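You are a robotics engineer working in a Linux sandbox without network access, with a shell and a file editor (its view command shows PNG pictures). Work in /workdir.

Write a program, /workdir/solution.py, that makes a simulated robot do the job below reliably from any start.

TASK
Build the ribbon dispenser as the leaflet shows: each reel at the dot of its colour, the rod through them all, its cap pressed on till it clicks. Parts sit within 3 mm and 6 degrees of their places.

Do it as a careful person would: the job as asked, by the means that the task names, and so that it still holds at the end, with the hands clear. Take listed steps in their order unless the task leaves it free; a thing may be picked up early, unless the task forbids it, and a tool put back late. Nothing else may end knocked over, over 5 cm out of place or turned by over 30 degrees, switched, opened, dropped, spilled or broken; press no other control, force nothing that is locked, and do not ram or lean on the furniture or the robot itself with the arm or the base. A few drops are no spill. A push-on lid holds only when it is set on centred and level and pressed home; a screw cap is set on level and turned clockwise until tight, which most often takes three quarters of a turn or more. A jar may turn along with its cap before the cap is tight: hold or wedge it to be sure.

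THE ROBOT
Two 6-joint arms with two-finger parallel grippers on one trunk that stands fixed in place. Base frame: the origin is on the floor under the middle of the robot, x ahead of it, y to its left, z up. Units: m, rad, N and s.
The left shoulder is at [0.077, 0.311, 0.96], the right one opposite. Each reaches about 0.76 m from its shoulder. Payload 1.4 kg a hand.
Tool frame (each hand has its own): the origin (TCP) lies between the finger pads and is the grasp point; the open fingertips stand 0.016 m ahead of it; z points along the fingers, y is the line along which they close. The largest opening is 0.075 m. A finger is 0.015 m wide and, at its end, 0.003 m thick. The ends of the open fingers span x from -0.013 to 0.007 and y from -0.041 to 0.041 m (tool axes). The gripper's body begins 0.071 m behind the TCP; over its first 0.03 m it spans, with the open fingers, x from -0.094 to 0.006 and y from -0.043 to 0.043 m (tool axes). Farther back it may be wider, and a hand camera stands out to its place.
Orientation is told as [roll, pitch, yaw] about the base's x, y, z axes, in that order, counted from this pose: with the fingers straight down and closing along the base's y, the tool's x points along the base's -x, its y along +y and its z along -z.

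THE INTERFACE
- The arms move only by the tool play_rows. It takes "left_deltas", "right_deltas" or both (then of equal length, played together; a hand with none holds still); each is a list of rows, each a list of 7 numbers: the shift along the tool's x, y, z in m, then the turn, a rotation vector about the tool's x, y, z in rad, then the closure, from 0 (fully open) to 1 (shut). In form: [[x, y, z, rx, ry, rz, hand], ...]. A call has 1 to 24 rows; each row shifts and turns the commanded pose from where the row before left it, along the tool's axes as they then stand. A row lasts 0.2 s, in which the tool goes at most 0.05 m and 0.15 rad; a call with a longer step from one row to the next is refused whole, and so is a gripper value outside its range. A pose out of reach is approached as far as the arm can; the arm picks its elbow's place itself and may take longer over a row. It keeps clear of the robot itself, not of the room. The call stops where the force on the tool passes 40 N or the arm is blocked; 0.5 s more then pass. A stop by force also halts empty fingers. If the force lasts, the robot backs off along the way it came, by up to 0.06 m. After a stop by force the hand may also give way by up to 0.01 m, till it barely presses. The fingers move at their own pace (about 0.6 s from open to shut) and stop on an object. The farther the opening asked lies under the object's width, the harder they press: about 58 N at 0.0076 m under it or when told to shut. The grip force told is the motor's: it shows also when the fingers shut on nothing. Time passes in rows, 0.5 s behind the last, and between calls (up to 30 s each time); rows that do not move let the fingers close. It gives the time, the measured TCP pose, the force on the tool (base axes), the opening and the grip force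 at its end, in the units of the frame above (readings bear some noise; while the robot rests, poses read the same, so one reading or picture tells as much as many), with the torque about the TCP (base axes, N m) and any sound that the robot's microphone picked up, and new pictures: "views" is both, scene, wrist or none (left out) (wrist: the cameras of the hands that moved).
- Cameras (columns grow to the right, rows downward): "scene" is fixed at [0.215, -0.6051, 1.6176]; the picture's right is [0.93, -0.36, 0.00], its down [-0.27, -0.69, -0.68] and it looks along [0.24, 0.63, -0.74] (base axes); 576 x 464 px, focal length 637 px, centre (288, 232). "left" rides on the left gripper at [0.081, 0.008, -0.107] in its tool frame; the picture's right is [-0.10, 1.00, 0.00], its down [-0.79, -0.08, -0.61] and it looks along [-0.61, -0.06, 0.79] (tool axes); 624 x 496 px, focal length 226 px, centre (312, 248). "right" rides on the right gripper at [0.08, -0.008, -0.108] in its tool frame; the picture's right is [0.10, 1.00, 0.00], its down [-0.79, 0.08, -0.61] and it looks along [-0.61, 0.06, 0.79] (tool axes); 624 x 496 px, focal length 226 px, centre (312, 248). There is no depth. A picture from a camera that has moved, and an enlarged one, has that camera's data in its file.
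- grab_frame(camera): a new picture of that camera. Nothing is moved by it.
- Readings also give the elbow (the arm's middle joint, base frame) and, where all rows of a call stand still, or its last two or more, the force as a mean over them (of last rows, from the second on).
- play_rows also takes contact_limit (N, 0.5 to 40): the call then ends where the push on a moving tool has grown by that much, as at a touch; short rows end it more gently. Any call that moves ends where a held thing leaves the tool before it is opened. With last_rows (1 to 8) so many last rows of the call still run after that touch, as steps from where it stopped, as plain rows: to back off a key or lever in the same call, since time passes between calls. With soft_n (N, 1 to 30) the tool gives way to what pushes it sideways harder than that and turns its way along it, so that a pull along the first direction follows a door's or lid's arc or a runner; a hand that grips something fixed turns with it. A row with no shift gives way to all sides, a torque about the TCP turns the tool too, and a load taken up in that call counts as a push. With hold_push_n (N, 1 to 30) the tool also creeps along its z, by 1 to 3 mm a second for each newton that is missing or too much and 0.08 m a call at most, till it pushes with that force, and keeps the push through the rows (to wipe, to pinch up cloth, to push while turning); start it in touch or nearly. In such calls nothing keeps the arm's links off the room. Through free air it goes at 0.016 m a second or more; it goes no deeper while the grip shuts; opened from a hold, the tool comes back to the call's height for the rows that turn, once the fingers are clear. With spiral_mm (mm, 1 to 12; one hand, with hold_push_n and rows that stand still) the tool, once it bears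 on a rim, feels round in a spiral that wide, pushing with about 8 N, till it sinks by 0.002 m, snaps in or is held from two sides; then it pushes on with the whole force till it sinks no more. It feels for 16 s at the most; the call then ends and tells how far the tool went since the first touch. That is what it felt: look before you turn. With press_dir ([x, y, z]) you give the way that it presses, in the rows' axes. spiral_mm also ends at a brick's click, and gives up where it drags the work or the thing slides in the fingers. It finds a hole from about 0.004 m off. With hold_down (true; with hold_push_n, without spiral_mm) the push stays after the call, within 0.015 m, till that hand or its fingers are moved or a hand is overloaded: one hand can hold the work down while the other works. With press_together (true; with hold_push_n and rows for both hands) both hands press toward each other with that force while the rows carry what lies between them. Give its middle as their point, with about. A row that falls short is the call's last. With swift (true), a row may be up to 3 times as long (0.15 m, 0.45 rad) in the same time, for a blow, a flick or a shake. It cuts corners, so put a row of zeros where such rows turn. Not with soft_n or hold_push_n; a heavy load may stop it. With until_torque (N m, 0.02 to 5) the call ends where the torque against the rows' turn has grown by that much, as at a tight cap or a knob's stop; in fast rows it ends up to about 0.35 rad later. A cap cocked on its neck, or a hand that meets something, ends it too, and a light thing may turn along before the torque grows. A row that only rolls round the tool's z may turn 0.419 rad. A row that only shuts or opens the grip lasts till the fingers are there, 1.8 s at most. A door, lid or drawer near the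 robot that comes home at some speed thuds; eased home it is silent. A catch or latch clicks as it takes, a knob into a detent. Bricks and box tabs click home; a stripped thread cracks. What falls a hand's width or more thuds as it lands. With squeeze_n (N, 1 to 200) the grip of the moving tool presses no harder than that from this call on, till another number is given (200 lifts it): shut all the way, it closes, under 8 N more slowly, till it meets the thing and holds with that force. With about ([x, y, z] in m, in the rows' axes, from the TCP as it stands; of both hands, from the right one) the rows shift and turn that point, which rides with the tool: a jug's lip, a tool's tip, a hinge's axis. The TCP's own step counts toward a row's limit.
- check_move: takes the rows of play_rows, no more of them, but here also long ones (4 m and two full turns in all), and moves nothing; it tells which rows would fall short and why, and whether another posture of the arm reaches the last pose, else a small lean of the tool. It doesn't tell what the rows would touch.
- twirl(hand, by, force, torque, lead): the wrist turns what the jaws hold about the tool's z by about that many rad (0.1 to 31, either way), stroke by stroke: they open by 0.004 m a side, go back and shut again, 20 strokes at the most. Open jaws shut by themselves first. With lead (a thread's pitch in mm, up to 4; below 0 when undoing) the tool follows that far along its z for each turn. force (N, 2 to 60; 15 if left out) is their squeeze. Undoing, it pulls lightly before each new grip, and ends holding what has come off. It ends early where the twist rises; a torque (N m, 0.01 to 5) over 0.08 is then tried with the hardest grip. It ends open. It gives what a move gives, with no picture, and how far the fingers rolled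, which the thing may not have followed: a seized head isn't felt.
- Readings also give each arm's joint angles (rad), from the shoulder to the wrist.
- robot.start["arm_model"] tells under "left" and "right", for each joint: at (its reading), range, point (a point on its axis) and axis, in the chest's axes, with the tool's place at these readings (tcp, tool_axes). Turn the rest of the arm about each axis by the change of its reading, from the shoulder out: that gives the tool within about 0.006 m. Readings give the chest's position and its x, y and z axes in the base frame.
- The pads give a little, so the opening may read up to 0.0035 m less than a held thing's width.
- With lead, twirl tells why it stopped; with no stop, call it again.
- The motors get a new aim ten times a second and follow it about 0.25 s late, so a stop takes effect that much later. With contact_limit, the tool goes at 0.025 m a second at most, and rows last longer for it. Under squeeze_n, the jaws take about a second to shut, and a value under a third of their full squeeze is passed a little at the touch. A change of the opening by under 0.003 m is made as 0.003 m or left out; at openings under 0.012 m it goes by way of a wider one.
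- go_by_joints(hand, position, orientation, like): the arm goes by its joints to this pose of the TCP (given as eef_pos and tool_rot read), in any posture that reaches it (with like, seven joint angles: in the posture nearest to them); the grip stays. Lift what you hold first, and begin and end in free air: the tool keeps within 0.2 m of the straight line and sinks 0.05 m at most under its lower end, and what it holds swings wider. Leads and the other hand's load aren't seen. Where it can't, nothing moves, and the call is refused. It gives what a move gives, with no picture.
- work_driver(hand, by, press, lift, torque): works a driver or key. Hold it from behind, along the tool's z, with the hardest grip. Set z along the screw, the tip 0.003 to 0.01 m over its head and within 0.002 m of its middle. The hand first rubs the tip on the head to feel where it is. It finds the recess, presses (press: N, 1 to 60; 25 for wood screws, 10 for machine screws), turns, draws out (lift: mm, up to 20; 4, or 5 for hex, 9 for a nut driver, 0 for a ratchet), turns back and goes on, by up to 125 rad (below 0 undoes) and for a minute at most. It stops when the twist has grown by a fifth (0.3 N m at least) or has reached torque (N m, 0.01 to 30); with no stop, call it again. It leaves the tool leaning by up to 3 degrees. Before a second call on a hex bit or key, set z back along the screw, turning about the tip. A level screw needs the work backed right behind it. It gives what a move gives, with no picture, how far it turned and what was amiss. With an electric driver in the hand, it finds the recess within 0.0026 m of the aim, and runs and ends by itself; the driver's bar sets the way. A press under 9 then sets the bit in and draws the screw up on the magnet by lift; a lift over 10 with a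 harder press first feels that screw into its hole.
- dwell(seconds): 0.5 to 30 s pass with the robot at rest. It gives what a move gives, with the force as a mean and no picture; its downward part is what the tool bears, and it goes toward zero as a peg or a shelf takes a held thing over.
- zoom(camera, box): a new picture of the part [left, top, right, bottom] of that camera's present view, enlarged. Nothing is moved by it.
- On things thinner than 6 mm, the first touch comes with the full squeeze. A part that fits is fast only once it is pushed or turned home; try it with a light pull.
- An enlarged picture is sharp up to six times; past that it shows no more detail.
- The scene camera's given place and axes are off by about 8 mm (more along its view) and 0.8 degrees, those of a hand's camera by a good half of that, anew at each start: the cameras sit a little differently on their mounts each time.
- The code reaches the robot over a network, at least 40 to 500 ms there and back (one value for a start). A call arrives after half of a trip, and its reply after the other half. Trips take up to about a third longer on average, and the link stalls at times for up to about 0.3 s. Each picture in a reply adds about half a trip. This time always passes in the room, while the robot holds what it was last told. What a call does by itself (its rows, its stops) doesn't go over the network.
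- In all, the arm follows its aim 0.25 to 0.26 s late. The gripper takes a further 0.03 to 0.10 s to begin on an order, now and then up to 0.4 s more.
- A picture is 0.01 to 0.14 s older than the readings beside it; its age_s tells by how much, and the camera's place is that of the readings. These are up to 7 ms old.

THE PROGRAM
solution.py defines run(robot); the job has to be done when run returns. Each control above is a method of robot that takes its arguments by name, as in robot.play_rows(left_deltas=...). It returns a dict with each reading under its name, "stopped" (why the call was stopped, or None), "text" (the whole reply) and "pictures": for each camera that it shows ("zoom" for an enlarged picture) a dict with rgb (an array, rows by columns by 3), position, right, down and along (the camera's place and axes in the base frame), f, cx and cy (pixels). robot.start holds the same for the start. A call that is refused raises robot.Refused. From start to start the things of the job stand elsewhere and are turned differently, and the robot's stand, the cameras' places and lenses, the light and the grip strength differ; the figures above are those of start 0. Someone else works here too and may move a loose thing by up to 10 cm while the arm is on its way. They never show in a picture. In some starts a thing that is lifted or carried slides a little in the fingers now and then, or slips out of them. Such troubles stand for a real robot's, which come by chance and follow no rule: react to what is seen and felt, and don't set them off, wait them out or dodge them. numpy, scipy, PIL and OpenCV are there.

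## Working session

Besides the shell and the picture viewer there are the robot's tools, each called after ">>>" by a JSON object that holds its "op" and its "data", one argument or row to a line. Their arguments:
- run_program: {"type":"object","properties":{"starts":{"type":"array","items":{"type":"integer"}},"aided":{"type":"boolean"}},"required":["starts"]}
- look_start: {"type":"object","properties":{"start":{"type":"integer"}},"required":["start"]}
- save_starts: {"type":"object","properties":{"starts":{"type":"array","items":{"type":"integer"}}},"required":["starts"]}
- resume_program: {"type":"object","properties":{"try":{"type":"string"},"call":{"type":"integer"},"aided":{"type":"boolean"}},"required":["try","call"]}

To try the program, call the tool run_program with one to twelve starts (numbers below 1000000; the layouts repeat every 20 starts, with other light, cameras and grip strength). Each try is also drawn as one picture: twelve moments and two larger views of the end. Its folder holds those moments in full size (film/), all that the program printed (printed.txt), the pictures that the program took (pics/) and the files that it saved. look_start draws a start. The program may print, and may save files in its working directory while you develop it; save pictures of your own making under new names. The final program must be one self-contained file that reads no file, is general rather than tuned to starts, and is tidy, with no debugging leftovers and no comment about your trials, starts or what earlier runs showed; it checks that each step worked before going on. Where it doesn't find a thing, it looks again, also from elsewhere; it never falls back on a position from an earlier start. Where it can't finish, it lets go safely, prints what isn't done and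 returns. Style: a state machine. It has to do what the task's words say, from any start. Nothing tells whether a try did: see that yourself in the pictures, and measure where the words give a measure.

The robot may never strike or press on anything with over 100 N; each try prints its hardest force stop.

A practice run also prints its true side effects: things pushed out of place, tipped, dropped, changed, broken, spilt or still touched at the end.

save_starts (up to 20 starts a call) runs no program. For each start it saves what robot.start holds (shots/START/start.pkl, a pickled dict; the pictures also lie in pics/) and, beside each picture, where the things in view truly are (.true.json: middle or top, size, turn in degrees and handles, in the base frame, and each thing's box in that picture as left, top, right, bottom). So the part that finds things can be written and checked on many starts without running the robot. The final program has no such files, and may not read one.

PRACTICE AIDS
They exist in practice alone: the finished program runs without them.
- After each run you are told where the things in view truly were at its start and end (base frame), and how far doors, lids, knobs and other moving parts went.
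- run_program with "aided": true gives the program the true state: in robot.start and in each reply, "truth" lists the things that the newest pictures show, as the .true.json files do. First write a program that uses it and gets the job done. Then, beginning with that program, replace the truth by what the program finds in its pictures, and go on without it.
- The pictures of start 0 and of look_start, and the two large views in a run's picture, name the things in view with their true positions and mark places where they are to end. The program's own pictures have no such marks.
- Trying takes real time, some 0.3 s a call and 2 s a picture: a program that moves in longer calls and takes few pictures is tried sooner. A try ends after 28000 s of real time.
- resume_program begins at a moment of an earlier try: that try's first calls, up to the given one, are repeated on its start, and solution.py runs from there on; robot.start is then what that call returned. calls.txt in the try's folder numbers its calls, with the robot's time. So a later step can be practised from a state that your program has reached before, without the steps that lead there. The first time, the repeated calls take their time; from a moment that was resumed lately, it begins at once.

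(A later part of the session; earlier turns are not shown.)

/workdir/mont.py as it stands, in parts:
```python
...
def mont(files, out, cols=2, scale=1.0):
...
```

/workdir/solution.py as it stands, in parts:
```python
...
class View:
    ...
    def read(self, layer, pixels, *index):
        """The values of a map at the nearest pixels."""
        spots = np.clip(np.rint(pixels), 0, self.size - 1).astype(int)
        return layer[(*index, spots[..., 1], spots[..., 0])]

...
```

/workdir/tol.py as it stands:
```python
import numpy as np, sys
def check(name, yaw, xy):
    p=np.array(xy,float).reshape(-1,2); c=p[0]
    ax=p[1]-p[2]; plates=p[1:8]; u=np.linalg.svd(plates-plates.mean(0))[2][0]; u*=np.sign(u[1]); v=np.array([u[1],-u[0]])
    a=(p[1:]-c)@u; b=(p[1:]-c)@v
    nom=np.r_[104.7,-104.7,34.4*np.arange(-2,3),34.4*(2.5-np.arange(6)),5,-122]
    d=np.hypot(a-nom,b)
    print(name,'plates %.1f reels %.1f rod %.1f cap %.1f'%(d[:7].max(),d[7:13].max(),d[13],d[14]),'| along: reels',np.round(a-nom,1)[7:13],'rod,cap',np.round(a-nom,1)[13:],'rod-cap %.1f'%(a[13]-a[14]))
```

```bash
cd /workdir && cmp solution.py solution_071.py && echo same
cat > m071.py <<'E'
from tol import check
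check(141,0,[445,21,448,125,442,-83,443,-48,444,-13,445,21,446,55,447,89,447,106,446,73,445,39,444,4,444,-30,443,-66,446,25,443,-100])
check(142,0,[347,12,348,116,346,-93,346,-57,346,-23,347,12,347,46,348,81,348,97,348,62,347,29,347,-5,347,-38,346,-74,348,17,347,-109])
check(143,0,[444,12,446,116,442,-92,443,-56,443,-22,444,12,444,46,445,80,445,99,445,65,444,29,443,-7,443,-39,442,-75,445,17,443,-109])
check(144,0,[362,16,369,120,355,-88,357,-52,359,-18,362,16,364,51,366,85,368,101,366,67,363,33,361,0,359,-34,356,-70,362,21,353,-104])
check(145,0,[437,10,439,115,436,-94,436,-58,436,-24,437,11,437,45,438,79,438,97,438,60,437,30,437,-6,436,-41,435,-77,438,15,436,-111])
check(146,0,[384,16,388,120,380,-88,382,-52,383,-18,384,16,385,50,386,85,387,101,386,68,385,34,384,0,383,-35,381,-68,384,20,378,-106])
check(147,0,[437,16,443,120,430,-88,432,-53,434,-18,436,16,438,50,441,85,441,101,439,66,437,31,435,-3,434,-36,431,-72,438,21,430,-104])
check(148,0,[359,-13,357,91,361,-118,360,-81,359,-47,359,-13,359,21,357,56,357,72,358,39,359,6,359,-32,360,-65,361,-100,359,-9,361,-135])
check(149,0,[362,18,363,122,362,-87,362,-51,362,-17,362,18,362,52,362,87,362,102,362,71,362,36,362,-1,362,-33,362,-68,363,23,362,-103])
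check(150,0,[347,-27,347,77,349,-131,348,-95,348,-61,347,-27,347,7,347,42,346,58,347,26,347,-10,348,-45,348,-80,348,-113,348,-21,349,-147])
check(151,0,[391,19,393,123,389,-85,390,-50,390,-15,391,19,392,53,392,88,393,105,392,71,391,38,391,1,390,-35,389,-66,392,23,390,-103])
check(152,0,[396,12,394,116,399,-93,397,-57,396,-22,395,12,395,46,394,80,394,98,395,61,395,30,396,-5,397,-40,398,-75,397,16,400,-110])
E
python3 m071.py; ls runs/071_start152 runs/071_start152/film; ls runs/071_start152/pics | wc -l; grep -n -i "stop\|left the\|slip\|thud\|block" runs/071_start152/calls.txt | head; head -5 runs/071_start152/calls.txt; cat mont.py t2.py
```

```text
same
141 plates 0.8 reels 1.1 rod 1.3 cap 1.8 | along: reels [-1.   0.4  0.8  0.2  0.6 -1. ] rod,cap [-1.  1.] rod-cap 125.0
142 plates 0.9 reels 1.7 rod 0.9 cap 1.7 | along: reels [-1.  -1.6 -0.2  0.2  1.6 -0. ] rod,cap [0. 1.] rod-cap 126.0
143 plates 0.8 reels 1.9 rod 0.9 cap 1.5 | along: reels [ 1.   1.4 -0.2 -1.8  0.6 -1. ] rod,cap [0. 1.] rod-cap 126.0
144 plates 0.8 reels 1.6 rod 0.3 cap 1.9 | along: reels [-0.8 -0.4 -0.2  1.2  1.5 -0.2] rod,cap [-0.   1.7] rod-cap 125.3
145 plates 1.0 reels 2.8 rod 0.9 cap 1.2 | along: reels [ 1.  -1.6  2.8  1.2  0.6 -1. ] rod,cap [0. 1.] rod-cap 126.0
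146 plates 0.9 reels 1.9 rod 1.0 cap 1.7 | along: reels [-0.9  0.4  0.8  1.2  0.6  1.9] rod,cap [-1.  -0.1] rod-cap 126.1
147 plates 1.2 reels 2.4 rod 0.7 cap 1.9 | along: reels [-0.9 -1.6 -2.2 -1.9 -0.5 -2.2] rod,cap [0.1 1.8] rod-cap 125.3
148 plates 0.8 reels 1.8 rod 1.0 cap 0.3 | along: reels [-1.   0.4  1.8 -1.8 -0.4 -1. ] rod,cap [-1. -0.] rod-cap 126.0
149 plates 1.0 reels 2.0 rod 1.0 cap 1.1 | along: reels [-2.   1.4  0.8 -1.8  0.6  0. ] rod,cap [0. 1.] rod-cap 126.0
150 plates 1.2 reels 1.5 rod 1.4 cap 2.2 | along: reels [-1.   1.4 -0.2 -0.8 -1.4 -0. ] rod,cap [1. 2.] rod-cap 126.0
151 plates 0.7 reels 2.4 rod 1.3 cap 1.3 | along: reels [ 0.   0.4  1.8 -0.8 -2.4  1. ] rod,cap [-1.  0.] rod-cap 126.0
152 plates 1.0 reels 2.6 rod 1.5 cap 1.2 | along: reels [ 0.  -2.6  0.8  0.2 -0.4 -1. ] rod,cap [-1.  -0.1] rod-cap 126.0
runs/071_start152:
calls.txt
film
film.png
pics
printed.txt
solution.py

runs/071_start152/film:
00_0s.png
01_35s.png
02_72s.png
03_129s.png
04_186s.png
05_258s.png
06_322s.png
07_447s.png
08_614s.png
09_758s.png
10_886s.png
11_1012s.png
264
1 3.0 s play_rows
2 6.1 s play_rows
3 9.6 s play_rows
4 11.0 s dwell
5 11.1 s grab_frame
import sys, cv2, numpy as np
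def mont(files, out, cols=2, scale=1.0):
    ims=[cv2.imread(f) if isinstance(f,str) else f for f in files]
    if scale!=1: ims=[cv2.resize(i,None,fx=scale,fy=scale,interpolation=cv2.INTER_AREA if scale<1 else cv2.INTER_CUBIC) for i in ims]
    h=max(i.shape[0] for i in ims); w=max(i.shape[1] for i in ims)
    rows=(len(ims)+cols-1)//cols
    M=np.zeros((rows*h,cols*w,3),np.uint8)
    for k,i in enumerate(ims):
        M[k//cols*h:k//cols*h+i.shape[0],k%cols*w:k%cols*w+i.shape[1]]=i
    cv2.imwrite(out,M)
if __name__=='__main__':
    mont(sys.argv[4:],sys.argv[1],int(sys.argv[2]),float(sys.argv[3]))
import sys
from rp import *
d=sys.argv[1]; lo,hi=int(sys.argv[2]),int(sys.argv[3])
calls=[(int(l.split()[0]),l.split()[-1]) for l in open(d+'/calls.txt') if l.split()[-1] in('zoom','grab_frame')]
pics=sorted([p for p in glob.glob(d+'/pics/*.png') if not p.split('/')[-1].startswith('000')],key=lambda p:int(p.split('/')[-1].split('_')[0]))
print(len(calls),len(pics))
sel=[(c,p) for (c,k),p in zip(calls,pics) if lo<=c<=hi]
ims=[]
for c,p in sel:
    im=cv2.resize(cv2.imread(p),(400,318)); cv2.putText(im,f'{c} {p.split("/")[-1]}',(5,18),0,.55,(0,255,255),2); ims.append(im)
while len(ims)%4: ims.append(np.zeros_like(ims[0]))
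cv2.imwrite('v/seq.png',np.vstack([np.hstack(ims[i:i+4]) for i in range(0,len(ims),4)]))
print([c for c,_ in sel])
```

View /workdir/runs/071_start152/film.png

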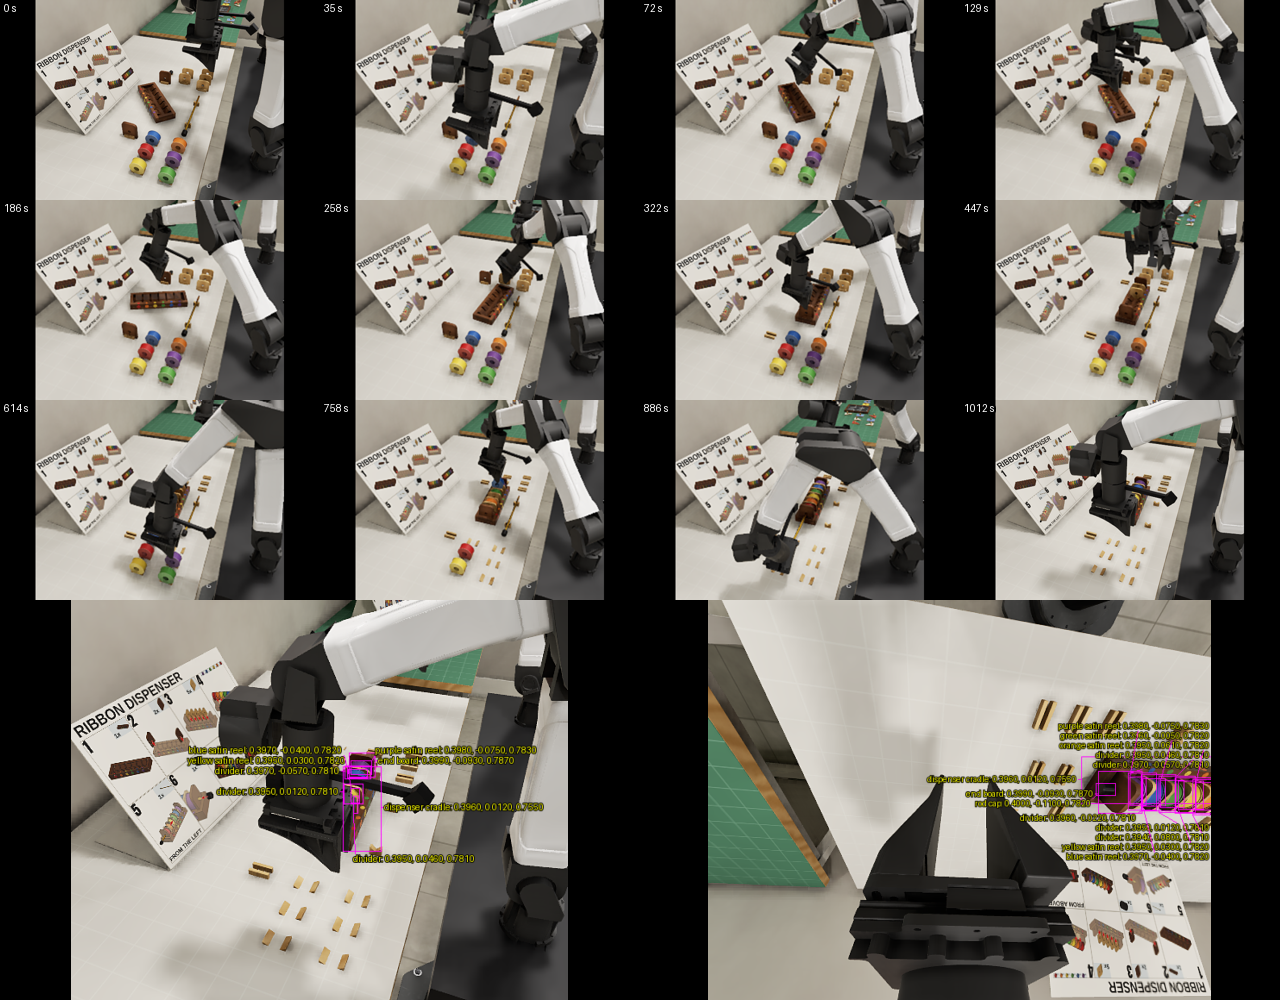

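```bash
cd /workdir && python3 - <<'E'
import glob, cv2
from mont import mont
ims=[]
for d in sorted(glob.glob('runs/071_start*')):
    pics=sorted(glob.glob(d+'/pics/*.png'),key=lambda p:int(p.split('/')[-1].split('_')[0]))
    im=cv2.resize(cv2.imread(pics[-4]),(480,382)); cv2.putText(im,d[-3:],(5,22),0,.8,(0,255,255),2); ims.append(im)
mont(ims,'v/ends071.png',4)
E
awk '{t=$2+0; if (t>625 && t<770 && ($4=="zoom"||$4=="grab_frame")) printf "%s:%s:%s ", $1,$2,$4}' runs/071_start152/calls.txt
```

```text
420:627.4:zoom 431:641.6:zoom 435:648.4:zoom 446:664.9:zoom 460:683.3:zoom 464:688.9:zoom 475:707.2:zoom 479:714.9:grab_frame 481:717.1:grab_frame 483:719.2:grab_frame 487:725.5:zoom 502:745.2:zoom 
```

View /workdir/v/ends071.png

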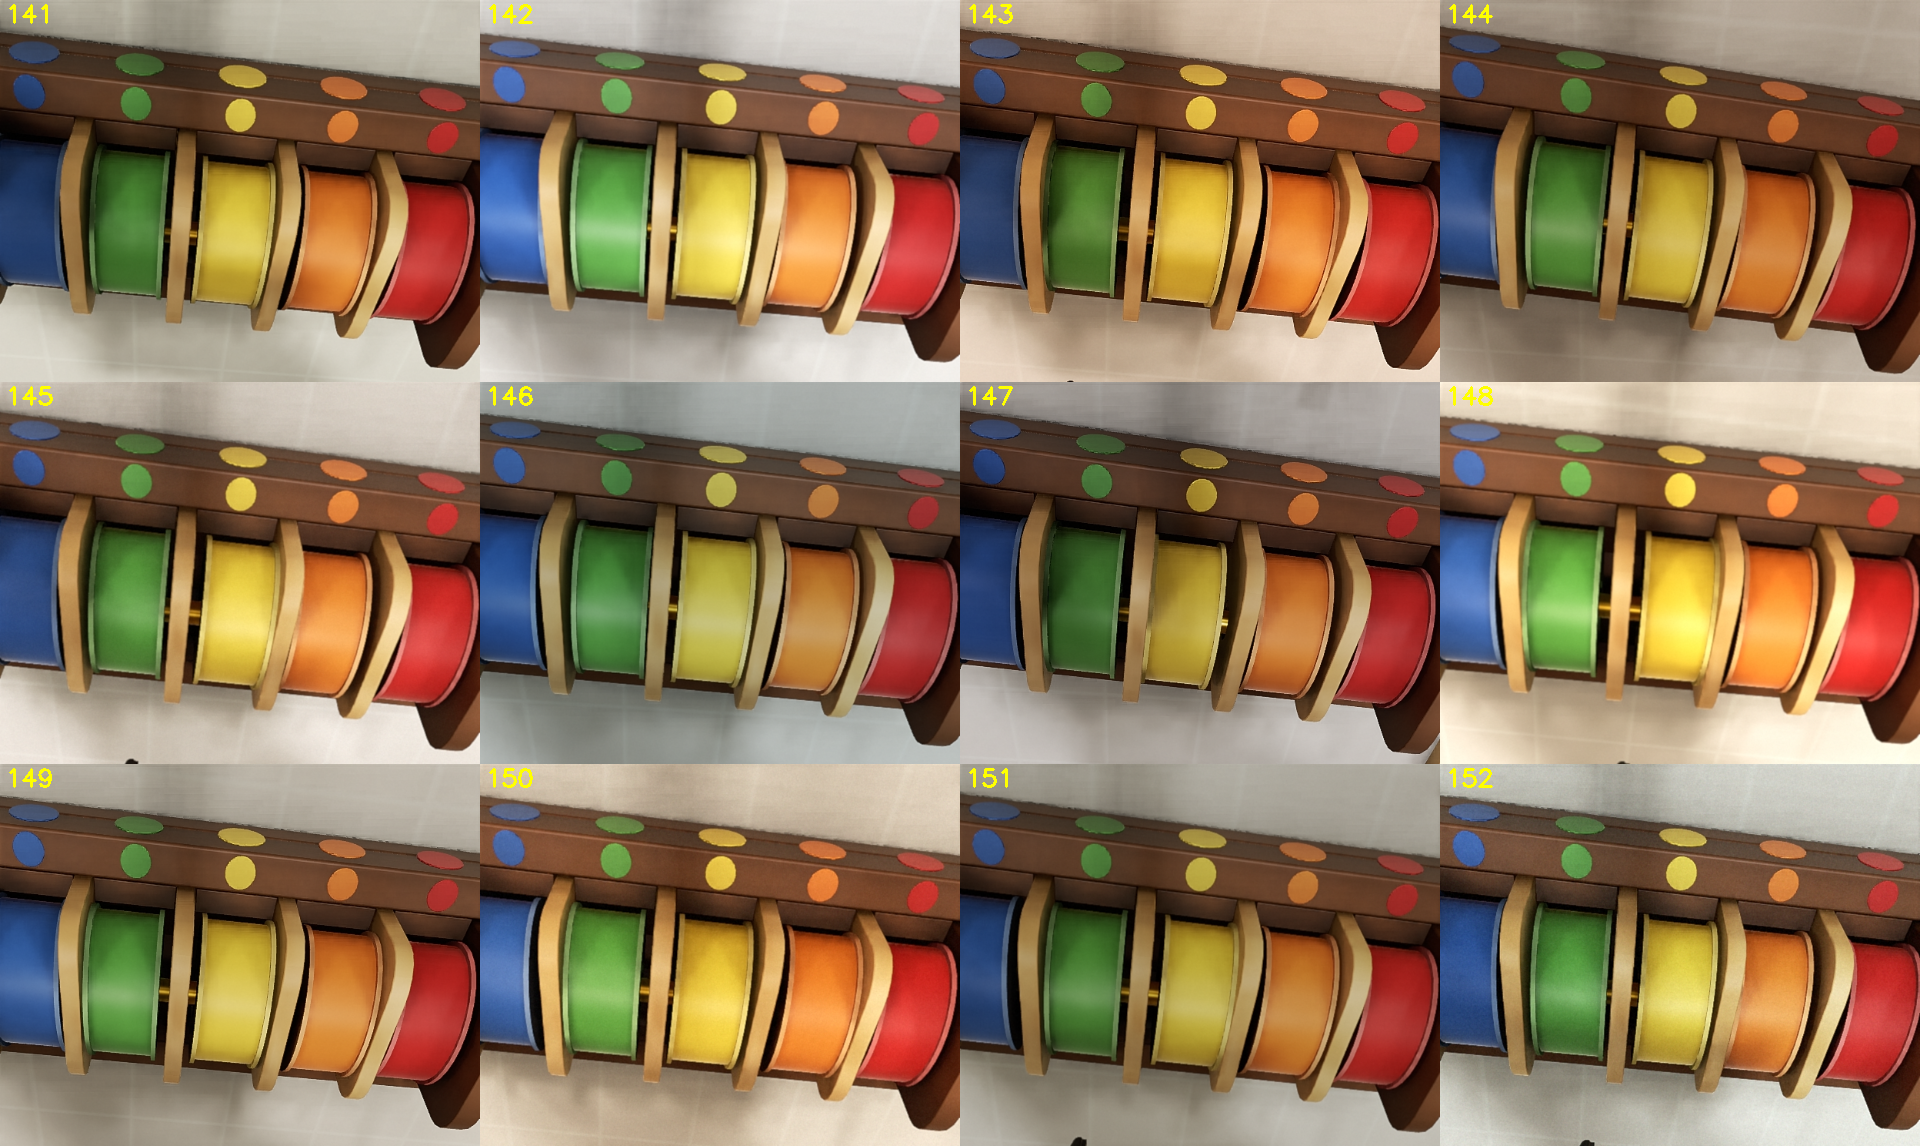

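```bash
cd /workdir && python3 t2.py runs/071_start152 464 502; sed -n 474,480p runs/071_start152/calls.txt
```

```text
129 129
[464, 475, 479, 481, 483, 487, 502]
474 707.1 s play_rows
475 707.2 s zoom
476 711.0 s play_rows
477 713.6 s play_rows
478 714.8 s play_rows
479 714.9 s grab_frame
480 716.9 s play_rows
```

View /workdir/v/seq.png

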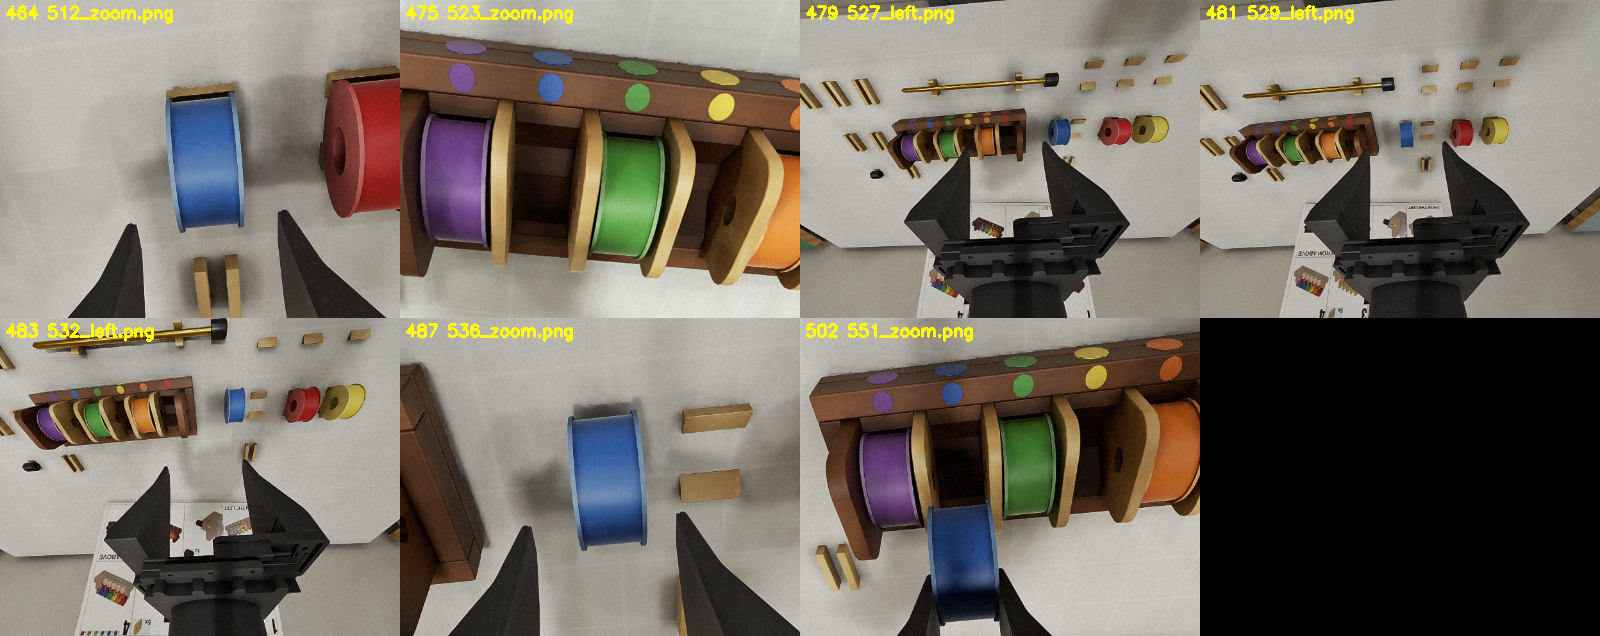

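```bash
cd /workdir && cmp solution.py runs/071_start141/solution.py && echo "identical to the tested file"; python3 -c "import ast;ast.parse(open('solution.py').read());print('parses')"; grep -n -E "^import|^from" solution.py; echo ---; grep -n -i -E "\bopen\(|pickle|truth|imwrite|note\(\"|\bkeep\(|\bshow\(|\bsay\(|todo|debug|trial|start [0-9]|earlier run" solution.py; echo ---; grep -n "print(" solution.py; sed -n 1,16p solution.py; tail -5 solution.py
```

```text
identical to the tested file
parses
3:import collections
4:import contextlib
5:import copy
6:import enum
7:import functools
8:import heapq
9:import itertools
11:import cv2
12:import numpy as np
13:from scipy.linalg import block_diag
14:from scipy.spatial import ConvexHull
15:from scipy.spatial.transform import Rotation
---
---
2085:                print(f"Setback: {setback}.")
2242:        print("Not done: " + (", ".join(undone) + " not fitted." if undone else "the rod is not centred."))
2252:        print("The dispenser is built.")
"""Builds the ribbon dispenser: cradle, end boards, dividers, reels, rod and cap."""

import collections
import contextlib
import copy
import enum
import functools
import heapq
import itertools

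import cv2
import numpy as np
from scipy.linalg import block_diag
from scipy.spatial import ConvexHull
from scipy.spatial.transform import Rotation

        print("The dispenser is built.")


def run(robot):
    Job(robot).run()
```

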